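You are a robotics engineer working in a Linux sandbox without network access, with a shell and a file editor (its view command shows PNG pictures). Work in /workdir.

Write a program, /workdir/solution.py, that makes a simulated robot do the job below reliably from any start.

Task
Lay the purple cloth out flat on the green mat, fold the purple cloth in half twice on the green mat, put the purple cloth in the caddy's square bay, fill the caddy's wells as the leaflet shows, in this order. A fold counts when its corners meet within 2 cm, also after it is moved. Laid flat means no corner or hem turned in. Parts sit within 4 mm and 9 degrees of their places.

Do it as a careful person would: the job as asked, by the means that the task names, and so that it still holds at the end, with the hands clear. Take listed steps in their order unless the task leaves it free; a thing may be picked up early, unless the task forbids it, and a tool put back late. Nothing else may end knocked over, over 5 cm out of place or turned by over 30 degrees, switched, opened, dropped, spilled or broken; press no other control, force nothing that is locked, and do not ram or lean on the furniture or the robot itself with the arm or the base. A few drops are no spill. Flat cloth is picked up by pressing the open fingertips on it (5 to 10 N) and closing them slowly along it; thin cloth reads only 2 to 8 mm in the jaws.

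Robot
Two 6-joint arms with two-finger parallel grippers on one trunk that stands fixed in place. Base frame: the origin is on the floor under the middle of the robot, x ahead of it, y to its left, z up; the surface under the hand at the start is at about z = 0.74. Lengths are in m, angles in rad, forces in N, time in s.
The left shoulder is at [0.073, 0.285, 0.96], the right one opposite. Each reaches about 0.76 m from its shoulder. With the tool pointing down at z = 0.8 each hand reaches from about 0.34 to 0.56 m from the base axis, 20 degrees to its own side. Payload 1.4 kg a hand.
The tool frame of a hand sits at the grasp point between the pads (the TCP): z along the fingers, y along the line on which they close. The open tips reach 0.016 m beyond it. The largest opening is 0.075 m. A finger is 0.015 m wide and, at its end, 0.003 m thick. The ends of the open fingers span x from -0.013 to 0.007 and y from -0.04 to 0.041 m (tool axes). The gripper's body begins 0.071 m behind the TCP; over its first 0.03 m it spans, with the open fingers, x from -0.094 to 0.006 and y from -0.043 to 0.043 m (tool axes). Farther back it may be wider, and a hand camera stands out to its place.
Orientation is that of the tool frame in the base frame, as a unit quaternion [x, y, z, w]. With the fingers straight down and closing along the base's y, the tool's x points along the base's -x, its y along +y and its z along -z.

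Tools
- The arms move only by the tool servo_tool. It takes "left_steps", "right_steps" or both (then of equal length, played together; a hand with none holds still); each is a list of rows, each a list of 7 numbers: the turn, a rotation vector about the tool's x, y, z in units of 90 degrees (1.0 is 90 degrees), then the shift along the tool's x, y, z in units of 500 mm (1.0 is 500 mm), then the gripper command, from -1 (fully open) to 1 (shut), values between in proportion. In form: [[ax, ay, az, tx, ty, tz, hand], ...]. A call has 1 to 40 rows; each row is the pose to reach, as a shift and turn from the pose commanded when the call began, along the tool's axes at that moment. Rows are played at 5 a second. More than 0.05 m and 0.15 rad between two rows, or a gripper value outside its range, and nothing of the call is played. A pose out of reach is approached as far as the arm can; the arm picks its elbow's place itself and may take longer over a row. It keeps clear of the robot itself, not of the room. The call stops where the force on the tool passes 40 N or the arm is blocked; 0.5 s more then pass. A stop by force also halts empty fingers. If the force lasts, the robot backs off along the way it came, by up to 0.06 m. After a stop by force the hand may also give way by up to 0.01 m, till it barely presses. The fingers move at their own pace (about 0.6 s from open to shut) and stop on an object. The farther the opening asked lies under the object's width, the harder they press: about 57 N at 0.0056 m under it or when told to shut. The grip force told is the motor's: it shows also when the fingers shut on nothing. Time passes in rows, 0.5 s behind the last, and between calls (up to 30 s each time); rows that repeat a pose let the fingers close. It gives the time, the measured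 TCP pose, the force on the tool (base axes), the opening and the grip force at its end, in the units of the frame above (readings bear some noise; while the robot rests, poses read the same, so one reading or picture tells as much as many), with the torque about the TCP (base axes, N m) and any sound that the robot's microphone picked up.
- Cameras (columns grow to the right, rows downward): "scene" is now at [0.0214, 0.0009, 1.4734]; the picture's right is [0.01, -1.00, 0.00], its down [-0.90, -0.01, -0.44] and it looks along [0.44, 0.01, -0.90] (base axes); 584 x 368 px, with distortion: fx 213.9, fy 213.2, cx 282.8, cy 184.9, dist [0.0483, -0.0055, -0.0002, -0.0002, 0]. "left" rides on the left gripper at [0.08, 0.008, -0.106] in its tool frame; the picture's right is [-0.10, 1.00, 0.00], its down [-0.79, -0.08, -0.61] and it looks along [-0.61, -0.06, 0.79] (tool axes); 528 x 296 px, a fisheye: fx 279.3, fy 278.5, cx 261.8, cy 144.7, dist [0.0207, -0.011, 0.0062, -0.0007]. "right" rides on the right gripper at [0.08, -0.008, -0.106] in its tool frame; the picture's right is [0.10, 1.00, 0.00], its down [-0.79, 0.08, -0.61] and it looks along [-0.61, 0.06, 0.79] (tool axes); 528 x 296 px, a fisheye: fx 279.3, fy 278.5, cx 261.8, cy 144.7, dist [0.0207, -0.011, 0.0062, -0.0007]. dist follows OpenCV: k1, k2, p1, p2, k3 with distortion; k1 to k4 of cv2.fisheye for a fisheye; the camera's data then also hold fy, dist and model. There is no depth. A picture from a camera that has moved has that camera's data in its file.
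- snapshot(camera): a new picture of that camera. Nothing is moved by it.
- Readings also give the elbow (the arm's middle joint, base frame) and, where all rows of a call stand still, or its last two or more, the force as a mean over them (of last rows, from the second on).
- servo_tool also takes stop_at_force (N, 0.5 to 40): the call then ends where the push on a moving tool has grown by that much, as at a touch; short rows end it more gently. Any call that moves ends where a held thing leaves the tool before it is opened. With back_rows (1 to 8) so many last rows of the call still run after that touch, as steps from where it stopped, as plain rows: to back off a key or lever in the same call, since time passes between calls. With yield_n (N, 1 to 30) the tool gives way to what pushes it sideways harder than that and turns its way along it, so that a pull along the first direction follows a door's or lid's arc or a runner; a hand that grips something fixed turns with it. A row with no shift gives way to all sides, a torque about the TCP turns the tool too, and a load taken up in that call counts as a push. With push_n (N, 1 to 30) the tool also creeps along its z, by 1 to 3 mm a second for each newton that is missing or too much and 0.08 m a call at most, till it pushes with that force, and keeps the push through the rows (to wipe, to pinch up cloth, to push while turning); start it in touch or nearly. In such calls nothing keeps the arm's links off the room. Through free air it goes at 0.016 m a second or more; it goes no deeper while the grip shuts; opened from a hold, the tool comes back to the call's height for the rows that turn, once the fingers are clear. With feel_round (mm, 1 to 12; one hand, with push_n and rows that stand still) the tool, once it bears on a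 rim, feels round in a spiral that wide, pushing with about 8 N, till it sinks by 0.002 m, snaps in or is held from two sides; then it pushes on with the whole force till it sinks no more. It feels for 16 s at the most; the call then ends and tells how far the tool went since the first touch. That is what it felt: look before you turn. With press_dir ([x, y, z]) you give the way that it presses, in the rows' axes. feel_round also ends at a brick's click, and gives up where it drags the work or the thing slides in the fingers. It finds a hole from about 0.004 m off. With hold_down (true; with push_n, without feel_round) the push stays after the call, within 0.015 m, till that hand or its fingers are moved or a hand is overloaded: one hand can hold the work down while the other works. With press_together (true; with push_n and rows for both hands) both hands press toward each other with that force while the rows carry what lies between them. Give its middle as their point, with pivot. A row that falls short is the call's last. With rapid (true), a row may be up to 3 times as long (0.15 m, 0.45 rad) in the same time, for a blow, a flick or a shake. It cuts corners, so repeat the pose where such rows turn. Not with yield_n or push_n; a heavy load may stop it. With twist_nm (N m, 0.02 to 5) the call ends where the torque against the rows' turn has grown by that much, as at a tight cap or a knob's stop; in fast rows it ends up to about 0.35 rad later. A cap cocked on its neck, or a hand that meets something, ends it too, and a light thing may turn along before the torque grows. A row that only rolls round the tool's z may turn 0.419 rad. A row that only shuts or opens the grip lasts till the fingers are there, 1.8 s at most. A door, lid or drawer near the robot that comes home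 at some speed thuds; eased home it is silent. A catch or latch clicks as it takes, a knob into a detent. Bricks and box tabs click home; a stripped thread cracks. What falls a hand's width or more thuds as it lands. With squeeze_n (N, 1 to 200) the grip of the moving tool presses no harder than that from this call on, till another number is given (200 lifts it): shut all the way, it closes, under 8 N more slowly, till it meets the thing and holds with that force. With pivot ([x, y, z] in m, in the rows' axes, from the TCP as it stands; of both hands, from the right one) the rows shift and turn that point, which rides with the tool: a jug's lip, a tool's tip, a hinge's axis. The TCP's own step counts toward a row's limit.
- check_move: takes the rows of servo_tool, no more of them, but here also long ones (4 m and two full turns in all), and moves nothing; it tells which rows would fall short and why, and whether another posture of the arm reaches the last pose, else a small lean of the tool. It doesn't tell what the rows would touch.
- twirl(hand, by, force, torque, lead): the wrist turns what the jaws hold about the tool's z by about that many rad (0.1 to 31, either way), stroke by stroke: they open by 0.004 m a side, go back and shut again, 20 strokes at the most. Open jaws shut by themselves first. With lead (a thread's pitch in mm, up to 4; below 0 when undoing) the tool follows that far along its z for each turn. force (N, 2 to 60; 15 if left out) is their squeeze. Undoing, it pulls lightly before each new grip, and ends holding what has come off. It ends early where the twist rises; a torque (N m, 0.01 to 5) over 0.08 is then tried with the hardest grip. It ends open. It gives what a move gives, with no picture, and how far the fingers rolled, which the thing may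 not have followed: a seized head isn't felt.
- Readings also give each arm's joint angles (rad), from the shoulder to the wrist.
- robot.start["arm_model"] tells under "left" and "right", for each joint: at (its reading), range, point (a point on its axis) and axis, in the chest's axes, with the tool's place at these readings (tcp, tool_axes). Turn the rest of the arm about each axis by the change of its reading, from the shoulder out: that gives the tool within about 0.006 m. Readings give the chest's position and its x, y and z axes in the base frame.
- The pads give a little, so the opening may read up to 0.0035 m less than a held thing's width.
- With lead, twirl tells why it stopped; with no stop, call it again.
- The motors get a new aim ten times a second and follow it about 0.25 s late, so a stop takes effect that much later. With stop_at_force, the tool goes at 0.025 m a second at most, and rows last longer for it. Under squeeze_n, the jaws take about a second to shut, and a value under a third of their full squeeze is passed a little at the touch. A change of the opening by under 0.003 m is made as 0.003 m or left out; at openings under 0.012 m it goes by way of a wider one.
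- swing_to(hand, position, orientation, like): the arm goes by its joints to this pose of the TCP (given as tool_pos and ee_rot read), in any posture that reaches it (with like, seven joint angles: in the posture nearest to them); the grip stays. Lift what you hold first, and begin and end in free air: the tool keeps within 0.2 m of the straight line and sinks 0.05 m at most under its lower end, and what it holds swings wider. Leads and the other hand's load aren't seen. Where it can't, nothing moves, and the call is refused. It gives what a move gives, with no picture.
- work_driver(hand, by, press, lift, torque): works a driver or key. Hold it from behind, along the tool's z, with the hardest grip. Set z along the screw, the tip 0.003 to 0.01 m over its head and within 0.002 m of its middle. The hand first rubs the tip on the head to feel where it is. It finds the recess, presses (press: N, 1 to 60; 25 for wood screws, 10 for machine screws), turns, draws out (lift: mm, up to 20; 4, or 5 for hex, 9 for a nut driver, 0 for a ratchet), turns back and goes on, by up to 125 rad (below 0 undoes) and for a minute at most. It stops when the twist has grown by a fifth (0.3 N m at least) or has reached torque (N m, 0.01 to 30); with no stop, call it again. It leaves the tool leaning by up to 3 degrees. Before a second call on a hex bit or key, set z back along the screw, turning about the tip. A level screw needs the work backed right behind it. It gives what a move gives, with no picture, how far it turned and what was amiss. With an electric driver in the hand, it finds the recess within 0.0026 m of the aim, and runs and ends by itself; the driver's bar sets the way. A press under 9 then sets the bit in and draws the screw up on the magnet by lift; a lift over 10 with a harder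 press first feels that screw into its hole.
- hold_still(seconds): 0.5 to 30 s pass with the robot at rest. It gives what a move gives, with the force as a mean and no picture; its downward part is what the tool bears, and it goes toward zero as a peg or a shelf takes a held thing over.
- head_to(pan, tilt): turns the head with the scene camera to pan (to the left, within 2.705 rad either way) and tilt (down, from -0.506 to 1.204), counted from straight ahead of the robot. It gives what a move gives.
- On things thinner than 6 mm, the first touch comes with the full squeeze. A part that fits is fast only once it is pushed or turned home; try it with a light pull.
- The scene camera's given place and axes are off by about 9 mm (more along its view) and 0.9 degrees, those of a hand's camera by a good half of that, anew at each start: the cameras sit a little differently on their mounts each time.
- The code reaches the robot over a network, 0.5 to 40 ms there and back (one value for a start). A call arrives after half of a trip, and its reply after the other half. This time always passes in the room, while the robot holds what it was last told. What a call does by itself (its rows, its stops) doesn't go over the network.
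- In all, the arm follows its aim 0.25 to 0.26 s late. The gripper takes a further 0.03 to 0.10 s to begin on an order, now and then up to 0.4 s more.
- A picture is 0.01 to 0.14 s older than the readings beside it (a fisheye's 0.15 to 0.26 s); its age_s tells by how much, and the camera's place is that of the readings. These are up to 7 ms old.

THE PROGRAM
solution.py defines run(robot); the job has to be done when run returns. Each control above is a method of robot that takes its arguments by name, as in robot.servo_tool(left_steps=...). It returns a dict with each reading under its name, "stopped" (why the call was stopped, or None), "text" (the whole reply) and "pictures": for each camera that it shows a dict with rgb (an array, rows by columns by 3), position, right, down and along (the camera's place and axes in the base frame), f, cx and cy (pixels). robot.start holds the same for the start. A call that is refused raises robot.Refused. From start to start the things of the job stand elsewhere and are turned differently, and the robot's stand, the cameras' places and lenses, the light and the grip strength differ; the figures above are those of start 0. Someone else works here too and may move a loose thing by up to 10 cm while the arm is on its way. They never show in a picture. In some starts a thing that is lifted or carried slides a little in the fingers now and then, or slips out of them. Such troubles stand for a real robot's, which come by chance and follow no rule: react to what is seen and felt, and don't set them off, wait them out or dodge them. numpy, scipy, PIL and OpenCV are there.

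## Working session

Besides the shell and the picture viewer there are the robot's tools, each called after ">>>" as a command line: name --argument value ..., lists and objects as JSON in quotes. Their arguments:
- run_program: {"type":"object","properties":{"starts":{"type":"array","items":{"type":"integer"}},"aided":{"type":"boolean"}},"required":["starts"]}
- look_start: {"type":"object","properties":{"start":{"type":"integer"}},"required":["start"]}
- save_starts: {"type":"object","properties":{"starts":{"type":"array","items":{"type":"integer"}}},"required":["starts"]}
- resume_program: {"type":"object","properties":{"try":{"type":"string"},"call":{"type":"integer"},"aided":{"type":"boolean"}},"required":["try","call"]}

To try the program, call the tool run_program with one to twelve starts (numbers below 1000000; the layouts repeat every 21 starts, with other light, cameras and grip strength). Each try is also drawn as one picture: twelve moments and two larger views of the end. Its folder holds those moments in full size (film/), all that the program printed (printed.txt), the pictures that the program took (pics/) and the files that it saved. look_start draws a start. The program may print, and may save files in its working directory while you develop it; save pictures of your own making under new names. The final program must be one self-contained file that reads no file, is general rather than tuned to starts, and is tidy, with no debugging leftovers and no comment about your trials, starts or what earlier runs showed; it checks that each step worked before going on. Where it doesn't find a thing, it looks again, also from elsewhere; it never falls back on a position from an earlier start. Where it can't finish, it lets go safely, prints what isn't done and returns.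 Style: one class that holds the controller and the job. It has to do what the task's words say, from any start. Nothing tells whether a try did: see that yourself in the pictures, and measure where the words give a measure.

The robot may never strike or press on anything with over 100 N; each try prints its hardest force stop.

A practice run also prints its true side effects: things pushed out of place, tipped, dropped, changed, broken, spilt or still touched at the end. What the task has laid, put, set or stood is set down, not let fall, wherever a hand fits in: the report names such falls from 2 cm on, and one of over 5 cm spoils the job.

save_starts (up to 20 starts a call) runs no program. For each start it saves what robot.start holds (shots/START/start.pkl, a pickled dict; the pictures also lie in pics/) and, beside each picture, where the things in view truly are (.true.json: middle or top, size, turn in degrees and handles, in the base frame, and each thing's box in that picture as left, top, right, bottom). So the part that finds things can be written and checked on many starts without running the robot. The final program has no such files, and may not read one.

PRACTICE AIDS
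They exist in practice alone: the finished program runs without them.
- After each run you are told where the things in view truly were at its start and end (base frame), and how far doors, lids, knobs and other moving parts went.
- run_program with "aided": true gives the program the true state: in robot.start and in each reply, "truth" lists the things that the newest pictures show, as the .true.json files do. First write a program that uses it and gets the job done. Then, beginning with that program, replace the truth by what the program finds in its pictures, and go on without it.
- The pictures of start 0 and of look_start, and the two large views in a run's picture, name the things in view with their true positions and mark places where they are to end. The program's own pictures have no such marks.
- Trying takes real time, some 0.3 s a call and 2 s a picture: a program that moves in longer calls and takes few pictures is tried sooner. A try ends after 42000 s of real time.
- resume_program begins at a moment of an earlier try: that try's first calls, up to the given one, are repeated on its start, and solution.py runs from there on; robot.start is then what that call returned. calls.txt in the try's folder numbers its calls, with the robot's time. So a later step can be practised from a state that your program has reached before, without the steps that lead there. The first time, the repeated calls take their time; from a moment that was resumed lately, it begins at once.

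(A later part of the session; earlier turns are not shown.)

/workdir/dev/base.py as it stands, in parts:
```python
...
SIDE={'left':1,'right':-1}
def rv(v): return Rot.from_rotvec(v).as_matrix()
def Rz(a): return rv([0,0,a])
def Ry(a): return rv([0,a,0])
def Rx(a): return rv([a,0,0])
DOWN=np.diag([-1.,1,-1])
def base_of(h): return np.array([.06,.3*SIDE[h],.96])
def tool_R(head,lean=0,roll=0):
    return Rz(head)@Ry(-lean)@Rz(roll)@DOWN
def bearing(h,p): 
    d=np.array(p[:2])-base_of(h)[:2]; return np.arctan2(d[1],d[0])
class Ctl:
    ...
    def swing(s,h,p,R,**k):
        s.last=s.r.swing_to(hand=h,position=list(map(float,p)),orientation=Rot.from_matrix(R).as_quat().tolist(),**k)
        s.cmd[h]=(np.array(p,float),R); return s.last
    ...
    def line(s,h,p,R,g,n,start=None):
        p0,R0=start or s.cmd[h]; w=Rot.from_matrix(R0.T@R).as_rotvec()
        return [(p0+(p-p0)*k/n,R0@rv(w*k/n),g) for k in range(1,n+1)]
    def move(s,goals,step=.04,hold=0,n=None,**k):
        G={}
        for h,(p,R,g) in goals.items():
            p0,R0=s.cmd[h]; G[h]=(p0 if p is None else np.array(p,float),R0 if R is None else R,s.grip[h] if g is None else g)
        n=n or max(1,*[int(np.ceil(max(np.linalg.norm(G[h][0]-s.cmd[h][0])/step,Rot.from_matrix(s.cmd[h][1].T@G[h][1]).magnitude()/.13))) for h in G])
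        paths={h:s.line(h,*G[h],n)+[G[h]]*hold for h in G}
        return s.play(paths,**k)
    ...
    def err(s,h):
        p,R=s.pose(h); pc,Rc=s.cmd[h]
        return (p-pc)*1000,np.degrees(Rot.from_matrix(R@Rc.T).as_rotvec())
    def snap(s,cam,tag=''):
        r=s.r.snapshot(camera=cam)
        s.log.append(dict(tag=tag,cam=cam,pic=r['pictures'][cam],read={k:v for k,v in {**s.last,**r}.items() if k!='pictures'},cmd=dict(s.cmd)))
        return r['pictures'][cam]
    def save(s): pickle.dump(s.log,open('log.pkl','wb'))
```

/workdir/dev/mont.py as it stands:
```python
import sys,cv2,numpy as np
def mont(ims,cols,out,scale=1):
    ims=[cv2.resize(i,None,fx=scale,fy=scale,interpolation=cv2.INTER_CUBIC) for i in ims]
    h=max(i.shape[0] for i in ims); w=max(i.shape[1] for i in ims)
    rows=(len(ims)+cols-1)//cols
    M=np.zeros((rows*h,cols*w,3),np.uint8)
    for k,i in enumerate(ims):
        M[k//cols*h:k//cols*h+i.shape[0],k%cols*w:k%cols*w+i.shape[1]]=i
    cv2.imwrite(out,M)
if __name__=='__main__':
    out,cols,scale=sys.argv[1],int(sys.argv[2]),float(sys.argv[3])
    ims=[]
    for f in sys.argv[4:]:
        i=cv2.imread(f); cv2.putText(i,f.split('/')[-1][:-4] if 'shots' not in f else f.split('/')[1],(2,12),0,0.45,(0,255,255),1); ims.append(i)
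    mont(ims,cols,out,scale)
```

```bash
cd /workdir; ls runs/004_start0 runs/004_start0/pics; head -c 9000 runs/004_start0/printed.txt; cat runs/004_start0/calls.txt | head -40
```

```text
runs/004_start0:
calls.txt
film
film.png
log.pkl
pics
printed.txt
solution.py

runs/004_start0/pics:
000_left.json
000_left.png
000_right.json
000_right.png
000_scene.json
000_scene.png
004_scene.json
004_scene.png
005_scene.json
005_scene.png
007_scene.json
007_scene.png
009_right.json
009_right.png
011_right.json
011_right.png
013_right.json
013_right.png
016_right.json
016_right.png
018_right.json
018_right.png
020_right.json
020_right.png
022_right.json
022_right.png
025_right.json
025_right.png
027_right.json
027_right.png
029_right.json
029_right.png
030_scene.json
030_scene.png
032_right.json
032_right.png
/workdir/runs/004_start0 ['.link', 'solution.py', 'printed.txt', 'pics'] True ['Refused', 'start']
[{'name': 'purple cloth', 'centre': [0.394, -0.103, 0.749], 'corners': [[0.549, -0.03, 0.743], [0.212, -0.091, 0.758], [0.295, -0.214, 0.753], [0.562, -0.09, 0.743]], 'top_z': 0.766, 'own_corners': [[0.497, -0.137, 0.762], [0.211, -0.103, 0.766], [0.267, -0.099, 0.748], [0.549, -0.03, 0.743]], 'lies_open': 0.43}, {'name': 'green mat', 'top': [0.376, 0.191, 0.741], 'size': [0.44, 0.44], 'yaw': -77.0}, {'name': "caddy's square bay", 'top': [0.517, -0.268, 0.745], 'size': [0.185, 0.185], 'yaw': -77.0}, {'name': 'wax tin', 'centre': [0.316, -0.39, 0.76], 'size': [0.05, 0.05, 0.04], 'yaw': 96.0, 'tilt': 0, 'foot_top_z': [0.74, 0.78]}, {'name': 'chrome paste tin', 'centre': [0.383, -0.455, 0.76], 'size': [0.044, 0.044, 0.04], 'yaw': -109.0, 'tilt': 0, 'foot_top_z': [0.74, 0.78]}, {'name': 'alloy polish bottle', 'centre': [0.378, -0.337, 0.782], 'size': [0.038, 0.038, 0.085], 'yaw':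 -143.0, 'tilt': 0, 'foot_top_z': [0.74, 0.825]}, {'name': 'touch-up paint bottle', 'centre': [0.245, -0.412, 0.77], 'size': [0.022, 0.022, 0.06], 'yaw': -130.0, 'tilt': 0, 'foot_top_z': [0.74, 0.8]}, {'name': 'visor spray bottle', 'centre': [0.303, -0.475, 0.785], 'size': [0.03, 0.03, 0.09], 'yaw': 6.0, 'tilt': 0, 'foot_top_z': [0.74, 0.83]}, {'name': 'saddle soap bottle', 'centre': [0.279, -0.329, 0.78], 'size': [0.034, 0.034, 0.08], 'yaw': 141.0, 'tilt': 0, 'foot_top_z': [0.74, 0.82]}, {'name': 'spoke brush', 'centre': [0.241, -0.201, 0.777], 'size': [0.026, 0.026, 0.075], 'yaw': -31.0, 'tilt': 0, 'foot_top_z': [0.74, 0.815]}, {'name': 'caddy', 'centre': [0.531, -0.327, 0.755], 'size': [0.315, 0.193, 0.03], 'yaw': -77.0, 'tilt': 0, 'foot_top_z': [0.74, 0.77]}]
1.443044662475586 dict_keys(['stopped', 'text', 't', 'left_tool_pos', 'left_ee_rot', 'left_force', 'left_wrist_torque', 'left_gripper_width', 'left_finger_force', 'left_joint angles', 'left_elbow', 'right_tool_pos', 'right_ee_rot', 'right_force', 'right_wrist_torque', 'right_gripper_width', 'right_finger_force', 'right_joint angles', 'right_elbow', 'right hand out of reach, approached as far as the arm can', "right joints allow a turn about the tool's z of", 'chest position', 'chest axes', 'head pan, tilt', 'truth', 'pictures']) []
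t: 0.9
left_tool_pos: [0.2749, -0.0061, 0.961]
left_ee_rot: [0.002, 1.0, -0.003, 0.006]
left_force: [-0.7, 0.4, -0.4]
left_wrist_torque: [0.01, -0.01, -0.02]
left_gripper_width: 0.0749
left_finger_force: 0.1
left_joint angles: [0.871, 0.497, 0.0, 1.274, 1.358, 1.578, 0.867]
left_elbow: [0.154, 0.1882, 1.1921]
right_tool_pos: [0.2873, -0.2693, 1.0338]
right_ee_rot: [-0.001, 1.0, 0.004, 0.002]
right_force: [-2.8, -1.1, -3.3]
right_wrist_torque: [0.02, -0.01, 0.0]
right_gripper_width: 0.0749
right_finger_force: 0.0
right_joint angles: [0.108, 0.016, 0.0, 1.593, 1.527, 1.564, 0.108]
right_elbow: [0.0841, -0.297, 1.2241]
right hand out of reach, approached as far as the arm can: row 2 (row 2: joint 4 at its end (1 is at the shoulder); short by 0.018 m and 0.0 rad)
right joints allow a turn about the tool's z of: [1.396, -1.745]
chest position: [0.0, 0.0, 0.9597]
chest axes: [[1.0, 0.0, 0.0], [0.0, 1.0, 0.0], [0.0, 0.0, 1.0]]
head pan, tilt: [0.012, 1.119]
(array([ -0.4,   0. , -19. ]), array([-0.    , -0.2296,  0.1137]))
3.2301714420318604 t: 2.9
left_tool_pos: [0.2026, 0.5546, 0.998]
left_ee_rot: [-0.481, 0.877, 0.005, -0.001]
left_force: [1.1, 2.4, 1.1]
left_wrist_torque: [0.04, 0.02, 0.01]
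left_gripper_width: 0.0749
left_finger_force: 0.0
left_joint angles: [-1.049, 0.244, 0.0, 1.48, 1.415, 1.58, -0.045]
left_elbow: [0.1019, 0.373, 1.2158]
right_tool_pos: [0.2876, -0.2693, 1.0337]
right_ee_rot: [-0.001, 1.0, 0.004, 0.003]
right_force: [-2.5, -0.9, -1.1]
right_wrist_torque: [-0.03, -0.01, 0.03]
right_gripper_width: 0.0749
right_finger_force: 0.1
right_joint angles: [0.108, 0.017, 0.0, 1.593, 1.525, 1.564, 0.106]
right_elbow: [0.0841, -0.297, 1.2241]
chest position: [0.0, 0.0, 0.9597]
chest axes: [[1.0, 0.0002, 0.0], [-0.0002, 1.0, 0.0], [0.0, 0.0, 1.0]]
head pan, tilt: [0.012, 1.119]
(array([ 2.6,  4.6, -2. ]), array([0.4478, 0.3752, 0.1903]))
t: 4.4
left_tool_pos: [0.2025, 0.5543, 0.9977]
left_ee_rot: [-0.481, 0.877, 0.004, -0.001]
left_force: [1.2, 2.1, 1.2]
left_wrist_torque: [0.05, -0.01, -0.01]
left_gripper_width: 0.0749
left_finger_force: 0.1
left_joint angles: [-1.049, 0.244, 0.0, 1.48, 1.415, 1.58, -0.045]
left_elbow: [0.1019, 0.373, 1.2158]
right_tool_pos: [0.1988, -0.5475, 1.0005]
right_ee_rot: [0.48, 0.877, -0.002, -0.001]
right_force: [-0.5, 1.9, -1.6]
right_wrist_torque: [0.03, -0.01, -0.09]
right_gripper_width: 0.0749
right_finger_force: 0.0
right_joint angles: [-1.049, 0.215, 0.0, 1.504, 1.421, 1.576, -0.047]
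right_elbow: [0.0979, -0.3661, 1.218]
chest position: [0.0, 0.0, 0.9597]
chest axes: [[1.0, -0.0001, 0.0], [0.0001, 1.0, 0.0], [0.0, 0.0, 1.0]]
head pan, tilt: [0.012, 1.119]
(array([-1.2,  2.5,  0.5]), array([-0.1462,  0.2105, -0.0898]))
0.598168134689331 dict_keys(['stopped', 'text', 'taken', 'truth', 'pictures']) taken
t: 5.7
left_tool_pos: [0.2025, 0.5544, 0.9977]
left_ee_rot: [-0.481, 0.877, 0.004, -0.001]
left_force: [1.0, 1.4, 1.6]
left_wrist_torque: [0.05, 0.0, 0.02]
left_gripper_width: 0.0749
left_finger_force: 0.1
left_joint angles: [-1.049, 0.244, 0.0, 1.48, 1.415, 1.58, -0.045]
left_elbow: [0.1019, 0.373, 1.2158]
right_tool_pos: [0.1986, -0.5476, 1.0006]
right_ee_rot: [0.481, 0.877, -0.003, -0.001]
right_force: [-0.6, 2.1, -1.2]
right_wrist_torque: [0.01, 0.01, -0.04]
right_gripper_width: 0.0749
right_finger_force: 0.1
right_joint angles: [-1.051, 0.215, 0.0, 1.504, 1.421, 1.576, -0.047]
right_elbow: [0.0979, -0.3661, 1.218]
chest position: [0.0, 0.0, 0.9597]
chest axes: [[1.0, 0.0, 0.0], [0.0, 1.0, 0.0], [0.0, 0.0, 1.0]]
head pan, tilt: [-0.3, 0.801]
3.7875306606292725 8.3 None (array([-3.8105, -0.9864,  1.8   ]), array([-0.3177,  0.6157, -0.6145])) [-4.5, 0.3, -0.5] [-0.112, 0.278, 0.0, 1.607, 0.981, 1.484, -0.316]
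1.5967583656311035 9.5 None (array([ 2.6524, -0.0815,  6.9   ]), array([-0.6256, -0.7046, -0.2389])) [-2.0, 0.5, 0.3] [-0.068, 0.41, 0.0, 1.611, 0.527, 1.415, -0.248]
1.6591172218322754 10.6 None (array([-3.8835, -0.367 ,  3.6   ]), array([ 0.0776, -0.0396,  0.3632])) [-1.4, -0.1, 0.7] [0.175, 0.459, 0.0, 1.634, 0.447, 1.538, -0.047]
2.288010358810425 12.2 None (array([-0.7252,  1.1759,  4.2   ]), array([-0.2271, -0.4047, -0.4689])) [-5.0, 1.6, -0.7] [-0.192, 0.63, 0.0, 1.36, 0.585, 1.346, -0.347]
2.244157552719116 13.8 None (array([-0.6251,  3.3157,  3.1   ]), array([ 0.4063, -0.5303, -0.2564])) [-5.6, 0.4, -0.2] [-0.194, 0.953, 0.0, 0.815, 1.367, 1.562, -0.417]
1.4311506748199463 14.8 None (array([27.7934,  9.0632, -8.9   ]), array([  2.4257, -10.3365,  -0.1239])) [-6.6, 1.6, -1.0] [-0.195, 1.012, 0.0, 0.7, 1.536, 1.616, -0.419]
1.7781338691711426 15.9 None (array([ 32.2789,   8.7272, -33.2   ]), array([ 2.6389, -9.509 , -0.4139])) [3.3, -0.6, 0.4] [-0.229, 0.564, 0.0, 1.583, 1.112, 1.62, -0.449]
3.013692855834961 18.1 None (array([ 28.1642,   6.7162, -30.6   ]), array([  2.2933, -10.5767,   0.3649])) [-2.0, -1.0, -0.7] [0.586, 0.473, 0.0, 1.709, 1.066, 1.534, 0.353]
1.010666847229004 19.2 None (array([ 41.1642,   8.8162, -30.2   ]), array([ 2.2046, -9.2162,  0.2512])) [2.3, 0.6, 0.8] [0.618, 0.443, 0.0, 2.077, 0.469, 1.634, 0.382]
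1.937981367111206 20.6 None (array([31.1087,  6.2735, -0.3   ]), array([  2.1065, -10.3819,  -0.3187])) [-6.0, -3.1, -0.8] [0.506, 0.78, 0.0, 1.246, 0.941, 1.628, 0.281]
t: 22.4
left_tool_pos: [0.2024, 0.5544, 0.9977]
left_ee_rot: [-0.481, 0.877, 0.004, -0.001]
left_force: [0.6, 1.9, 0.7]
left_mean force: [1.2, 1.53, 0.9]
left_wrist_torque: [0.07, 0.01, 0.03]
left_gripper_width: 0.0749
left_finger_force: 0.1
left_joint angles: [-1.049, 0.244, 0.0, 1.48, 1.415, 1.58, -0.045]
left_elbow: [0.1019, 0.373, 1.2158]
right_tool_pos: [0.4542, -0.0777, 0.8499]
right_ee_rot: [-0.112, 0.989, 0.009, 0.092]
right_force: [-2.8, -0.4, -0.2]
right_mean force: [-2.3, -0.99, 0.14]
right_wrist_torque: [-0.03, -0.01, -0.02]
right_gripper_width: 0.0
right_finger_force: 43.5
right_joint angles: [0.506, 0.778, 0.0, 1.246, 0.941, 1.625, 0.276]
right_elbow: [0.2399, -0.2, 1.148]
right joints allow a turn about the tool's z of: [1.745, -2.443]
chest position: [0.0, 0.0, 0.9597]
chest axes: [[1.0, 0.0, 0.0], [0.0, 1.0, 0.0], [0.0, 0.0, 1.0]]
head pan, tilt: [-0.3, 0.801]
1 0.9 s servo_tool
2 2.9 s swing_to
3 4.4 s swing_to
4 4.5 s snapshot
5 4.5 s snapshot
6 5.7 s head_to
7 5.8 s snapshot
8 8.3 s servo_tool
9 8.3 s snapshot
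10 9.5 s servo_tool
11 9.5 s snapshot
12 10.6 s servo_tool
13 10.7 s snapshot
14 12.2 s servo_tool
15 12.2 s snapshot
16 13.8 s servo_tool
17 13.8 s snapshot
18 14.8 s servo_tool
19 14.8 s snapshot
20 15.9 s servo_tool
21 15.9 s snapshot
22 18.1 s servo_tool
23 18.1 s snapshot
24 19.2 s servo_tool
25 19.3 s snapshot
26 20.6 s servo_tool
27 20.6 s snapshot
28 20.7 s snapshot
29 22.4 s servo_tool
30 22.4 s snapshot
```

View /workdir/runs/004_start0/film.png

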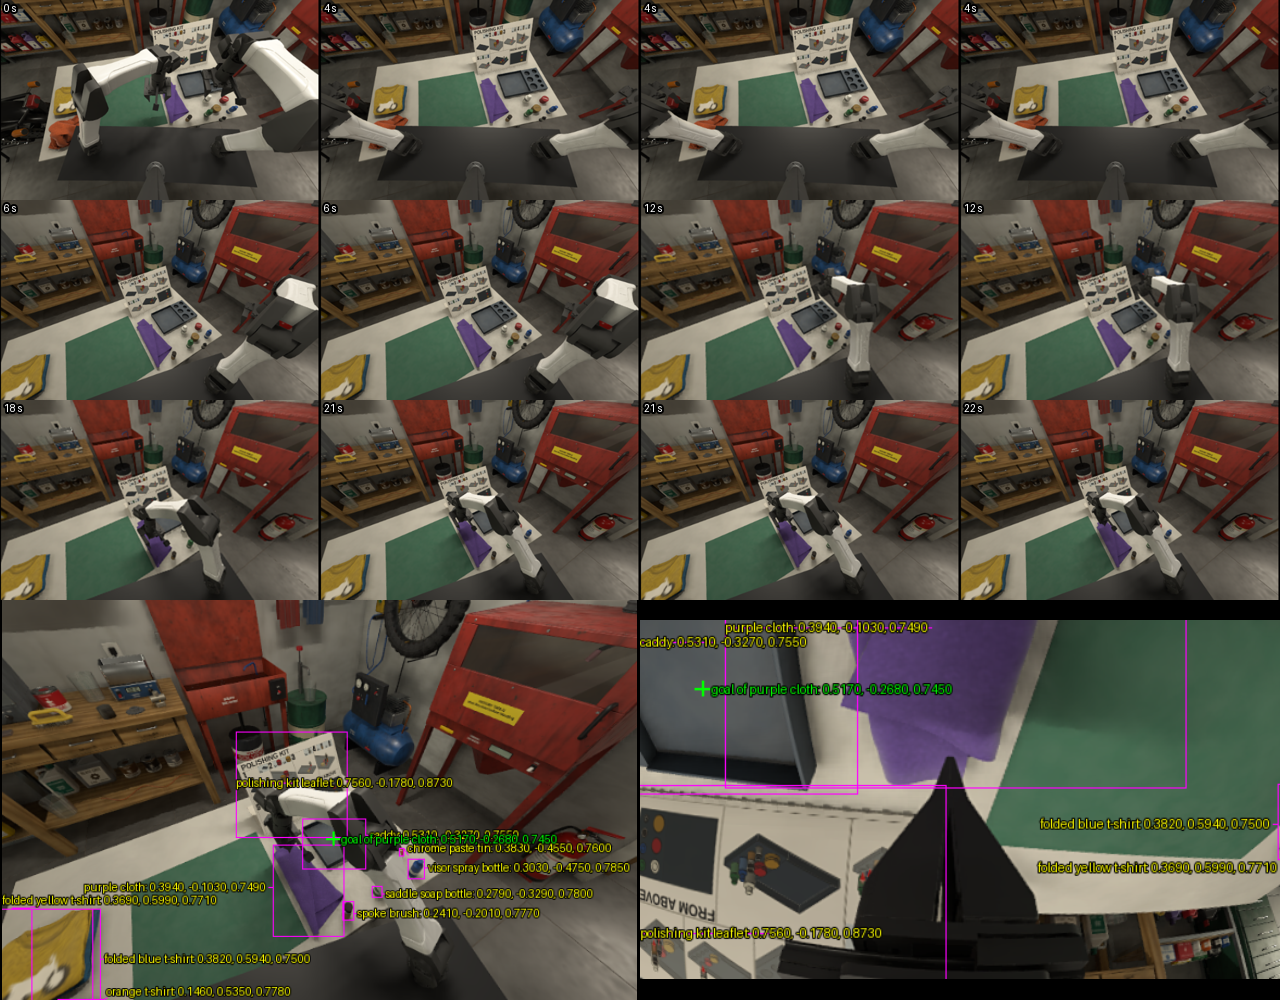

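```bash
cd /workdir; python3 - <<'E'
import cv2,sys,glob
sys.path.insert(0,'dev')
from mont import mont
f=sorted(glob.glob('runs/004_start0/pics/*right.png'))[1:]
mont([cv2.imread(x)[::-1,::-1] for x in [f[i] for i in (1,2,3,4,5,7,8,9)]],2,'view/a.png',1.7)
E
```

```text
(no output)
```

View /workdir/view/a.png

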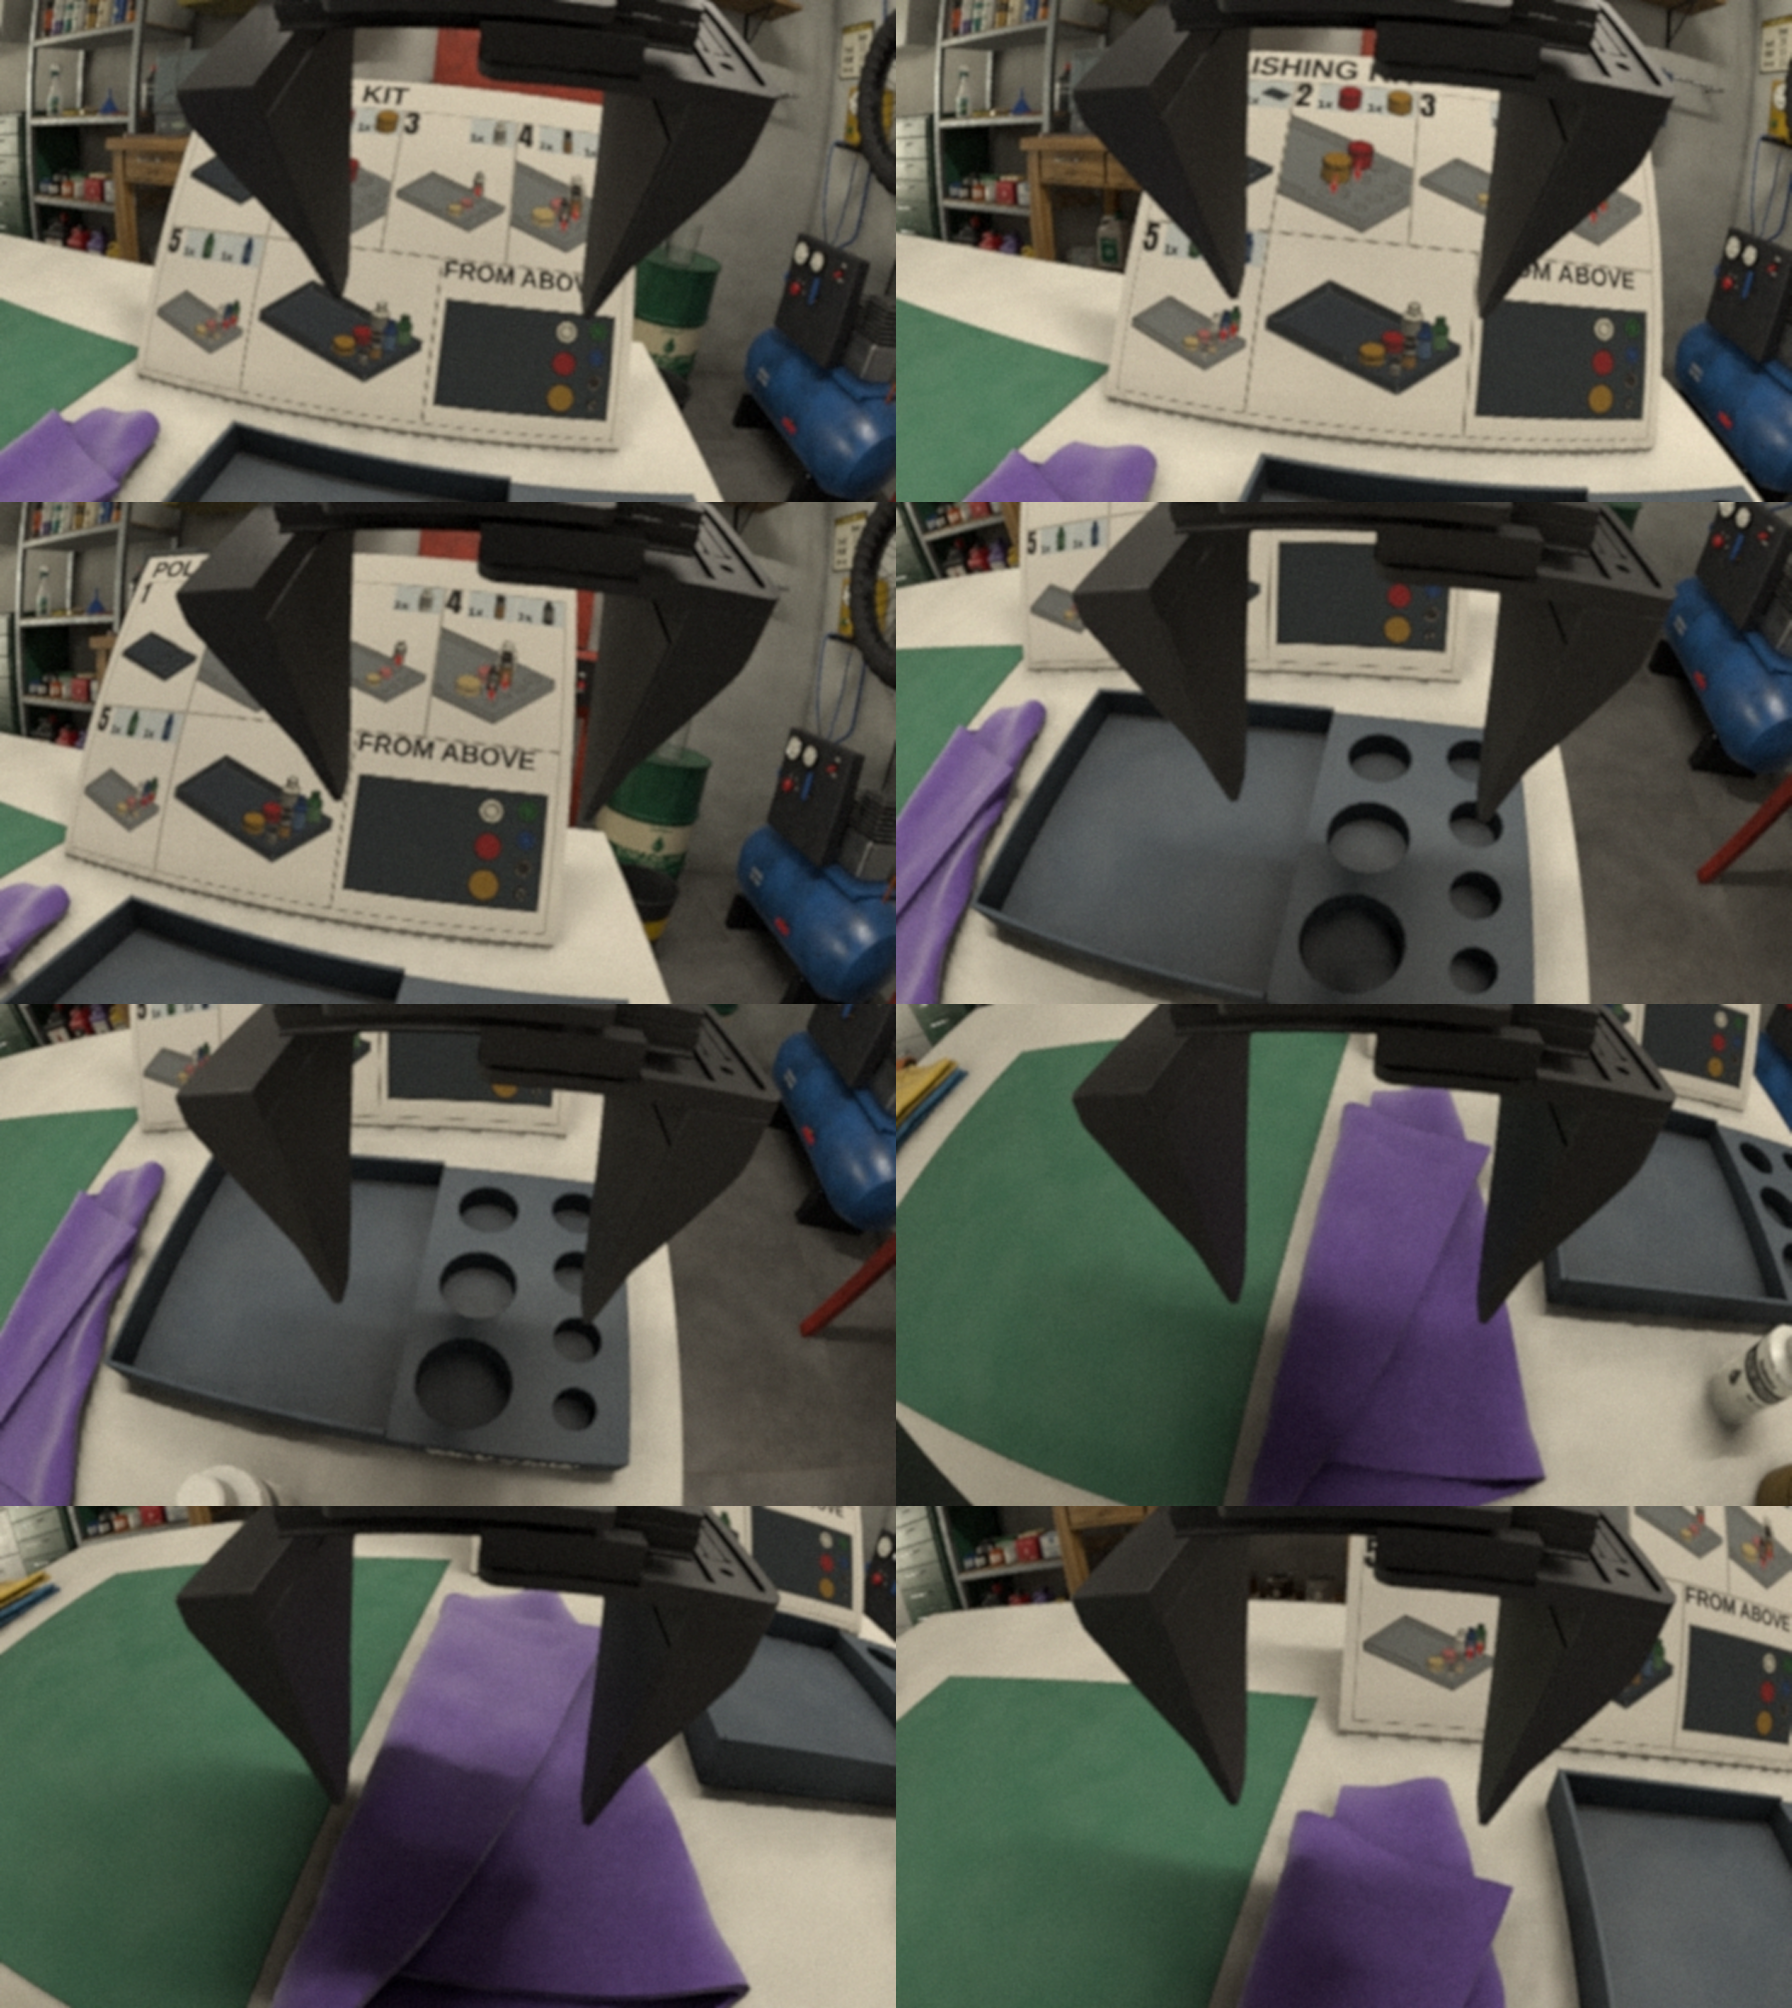

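```bash
cd /workdir; cat > dev/geo.py <<'E'
LIM=np.array([[-2.583,3.019],[-1.536,2.059],[.035,3.054],[-1.536,1.536],[.035,3.107],[-2.059,2.059]])
L1,L2,BEND=.264,np.hypot(.245,.06),np.arctan2(.06,.245)
W2T=np.array([.0439,0,.1663])
def joints(r,h): return np.array(r[h+'_joint angles'])[[0,1,3,4,5,6]]
def fk(h,q,frames=False):
    s=SIDE[h]; A=Rz(-s*q[0]); p=base_of(h)+A@[.02,0,0]; F=[(base_of(h),A@[0,0,-s]),(p,A[:,1])]
    A=A@Ry(q[1]); p=p+A@[0,0,L1]; F.append((p,A[:,1]))
    A=A@Ry(q[2]-np.pi/2); p=p+A@[.245,0,.06]; F.append((p,A[:,1]))
    A=A@Ry(q[3]-np.pi/2); p=p+A@[0,0,-.074]; F.append((p,s*A[:,0]))
    A=A@Rx(s*(q[4]-np.pi/2)); F.append((p,s*A[:,2]))
    R=A@Rz(s*q[5])@DOWN
    return (p+R@W2T,R,F) if frames else (p+R@W2T,R)
def ik(h,p,R):
    s=SIDE[h]; w=np.array(p)-R@W2T-base_of(h); a=np.arctan2(w[1],w[0])
    pitch,yaw,roll=Rot.from_matrix(Rz(-a)@R@DOWN).as_euler('YXZ')
    x=np.hypot(w[0],w[1])-.02+.074*np.sin(pitch); z=w[2]+.074*np.cos(pitch); d=np.hypot(x,z)
    c=(d*d-L1*L1-L2*L2)/(2*L1*L2); e=np.arccos(np.clip(c,-1,1))
    q2=np.arctan2(x,z)-np.arctan2(L2*np.sin(e),L1+L2*np.cos(e)); q3=e+BEND
    q=np.array([-s*a,q2,q3,pitch+np.pi-q2-q3,s*yaw+np.pi/2,s*roll])
    return q,min((q-LIM[:,0]).min(),(LIM[:,1]-q).min(),(L1+L2-d)*10)
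class Cam:
    def __init__(s,d):
        s.p=np.array(d['position'],float); s.R=Rot.from_matrix(np.c_[d['right'],d['down'],d['along']]).as_matrix()
        s.f=np.array([d['f'],d['fy']]); s.c=np.array([d['cx'],d['cy']]); s.k=np.array(d['dist']); s.fish=d['model']=='fisheye'; s.rgb=d.get('rgb')
    def at(s,p,R):
        import copy; o=copy.copy(s); o.p=p; o.R=R; return o
    def moved(s,x,about=None):
        about=s.p if about is None else about; r=rv(x[3:6]); return s.at(about+r@(s.p-about)+x[:3],r@s.R)
    def proj(s,P):
        X=(np.atleast_2d(P)-s.p)@s.R; k=s.k
        if s.fish:
            r=np.hypot(X[:,0],X[:,1])+1e-12; t=np.arctan2(r,X[:,2]); t2=np.minimum(t*t,2.2)
            return X[:,:2]*(t*(1+t2*(k[0]+t2*(k[1]+t2*(k[2]+t2*k[3]))))/r)[:,None]*s.f+s.c
        u=X[:,:2]/np.maximum(X[:,2:],1e-3); x,y=u.T; r2=np.minimum(x*x+y*y,5); g=1+r2*(k[0]+r2*(k[1]+r2*k[4]))
        return np.c_[x*g+2*k[2]*x*y+k[3]*(r2+2*x*x),y*g+k[2]*(r2+2*y*y)+2*k[3]*x*y]*s.f+s.c
    def rays(s,uv):
        u=(np.atleast_2d(uv)-s.c)/s.f; k=s.k
        if s.fish:
            r=np.hypot(*u.T)+1e-12; t=r.copy()
            for _ in range(8): t2=t*t; t=r/(1+t2*(k[0]+t2*(k[1]+t2*(k[2]+t2*k[3]))))
            d=np.c_[u*(np.sin(t)/r)[:,None],np.cos(t)]
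        else:
            K=np.array([[s.f[0],0,s.c[0]],[0,s.f[1],s.c[1]],[0,0,1]])
            n=cv2.undistortPoints(np.atleast_2d(uv).astype(float)[:,None],K,k)[:,0]; d=np.c_[n,np.ones(len(n))]; d/=np.linalg.norm(d,axis=1)[:,None]
        return d@s.R.T
    def hit(s,uv,z):
        d=s.rays(uv); return s.p+d*((z-s.p[2])/np.minimum(d[:,2],-1e-3))[:,None]
    def top(s,o,yaw,xr,yr,z,res=.001,img=None):
        xs=np.arange(xr[1],xr[0],-res); ys=np.arange(yr[1],yr[0],-res); X,Y=np.meshgrid(xs,ys,indexing='ij')
        P=np.c_[X.ravel(),Y.ravel(),0*X.ravel()]@Rz(yaw).T+[o[0],o[1],z]; uv=s.proj(P).reshape(*X.shape,2).astype(np.float32)
        return cv2.remap(s.rgb if img is None else img,uv[...,0],uv[...,1],cv2.INTER_CUBIC)
def truth_frame(T):
    T={x['name']:x for x in T}; m=np.array(T['green mat']['top']); b=np.array(T["caddy's square bay"]['top']); d=b-m
    return m,np.arctan2(d[1],d[0])-np.arctan2(-.479,.030),b
E
cat > dev/lib.py <<'E'
import os
for f in ('base','geo'): exec(open(os.path.dirname(__file__)+'/'+f+'.py').read())
from mont import mont
def shot(s):
    st=pickle.load(open(f'/workdir/shots/{s}/start.pkl','rb')); return st,json.load(open(f'/workdir/shots/{s}/pics/000_scene.true.json'))['things']
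def bgr(i): return np.ascontiguousarray(i[...,::-1])
E
cat > dev/t1.py <<'E'
from lib import *
for s in (0,5):
    st,T=shot(s)
    for h in SIDE:
        q=joints(st,h);p,R=fk(h,q);print(p-st[h+'_tool_pos'],Rot.from_matrix(R.T@Rot.from_quat(st[h+'_ee_rot']).as_matrix()).as_rotvec(),ik(h,p,R)[0]-q)
        c=Cam(st['pictures'][h]);print(R.T@(c.p-p),(R.T@c.R).T.ravel())
ims=[]
for s in (1,5,12,16):
    st,T=shot(s);m,yaw,b=truth_frame(T);print(np.degrees(yaw),[t['yaw']+90 for t in T if t['name']=='green mat'])
    ims.append(bgr(Cam(st['pictures']['scene']).top(b,yaw,(-.125,.125),(-.25,.125),.77,.00075)))
mont(ims,2,'../view/a.png')
E
cd dev; python3 t1.py
```

```text
[-0.0001  0.      0.0003] [0.001  0.0016 0.    ] [ 0. -0.  0. -0.  0. -0.]
[ 0.0794  0.0083 -0.106 ] [-0.0957  0.9954 -0.0006 -0.7878 -0.0761 -0.6113 -0.6085 -0.058   0.7914]
[-0.0001 -0.0001  0.    ] [-0.0011  0.0009  0.    ] [-0. -0.  0.  0.  0. -0.]
[ 0.0794 -0.0084 -0.1046] [ 0.0989  0.9951 -0.0007 -0.7865  0.0778 -0.6126 -0.6096  0.0612  0.7904]
[ 0.0002 -0.0001  0.0004] [-0.0011  0.0004 -0.001 ] [ 0. -0.  0. -0.  0. -0.]
[ 0.0794  0.0083 -0.1057] [-0.097   0.9953 -0.0017 -0.7876 -0.0778 -0.6113 -0.6085 -0.058   0.7914]
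[-0.      0.      0.0006] [0.0019 0.001  0.0009] [ 0. -0.  0. -0.  0.  0.]
[ 0.0791 -0.0087 -0.1043] [ 0.0967  0.9953  0.0009 -0.7877  0.0771 -0.6112 -0.6084  0.0585  0.7915]
6.368907166666589 [6.0]
12.657289849461062 [13.0]
-1.0734651650681886 [-1.0]
6.977229503203135 [7.0]
```

View /workdir/view/a.png

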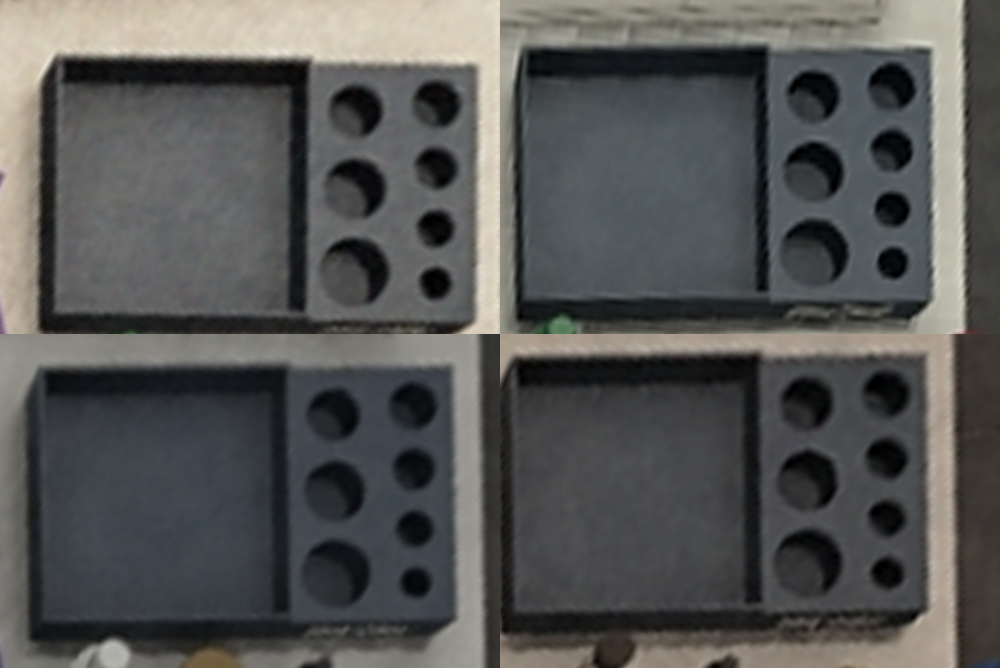

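```bash
cd /workdir; cat > dev/e2.py <<'E'
def run(robot):
    c=Ctl(robot); rng=np.random.default_rng(1)
    m,yaw,bay=truth_frame(robot.start['truth'])
    c.swing('left',[.2,.55,1.0],tool_R(1.0)); c.swing('right',[.2,-.55,1.0],tool_R(-1.0)); c.snap('scene')
    for h in SIDE:
        n=0
        while n<26:
            tgt=(m+Rz(yaw)@[rng.uniform(-.15,.15),rng.uniform(-.2,.15),0]) if h=='left' else bay+Rz(yaw)@[rng.uniform(-.1,.05),rng.uniform(-.15,.15),0]
            p=tgt+[rng.uniform(-.3,.05),rng.uniform(-.15,.15),rng.uniform(.13,.3)]
            R=tool_R(bearing(h,p),rng.uniform(-.5,.6),rng.uniform(-1.7,1.7))
            cp=p+R@[.08,0,-.106]; d=tgt-cp
            if (R@[-.61,0,.79])@d/np.linalg.norm(d)<.95 or p[0]<.27 or cp[0]<.2 or (Rz(-yaw)@(p-bay))[0]>.03 or ik(h,p,R)[1]<.08: continue
            if p[1]*SIDE[h]<-.05: continue
            n+=1
            if all(ik(h,a,b)[1]>.05 for a,b,_ in c.line(h,p,R,0,20)): r=c.move({h:(p,R,None)},hold=1)
            else: r=c.swing(h,p,R)
            print(h,r['stopped'],*c.err(h),[k for k in r if 'reach' in k])
            c.snap(h)
        c.swing(h,[.2,.55*SIDE[h],1.0],tool_R(SIDE[h]))
    c.log.append(robot.start['truth']); c.save()
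E
cat dev/base.py dev/geo.py dev/e2.py > solution.py
```

```text
(no output)
```

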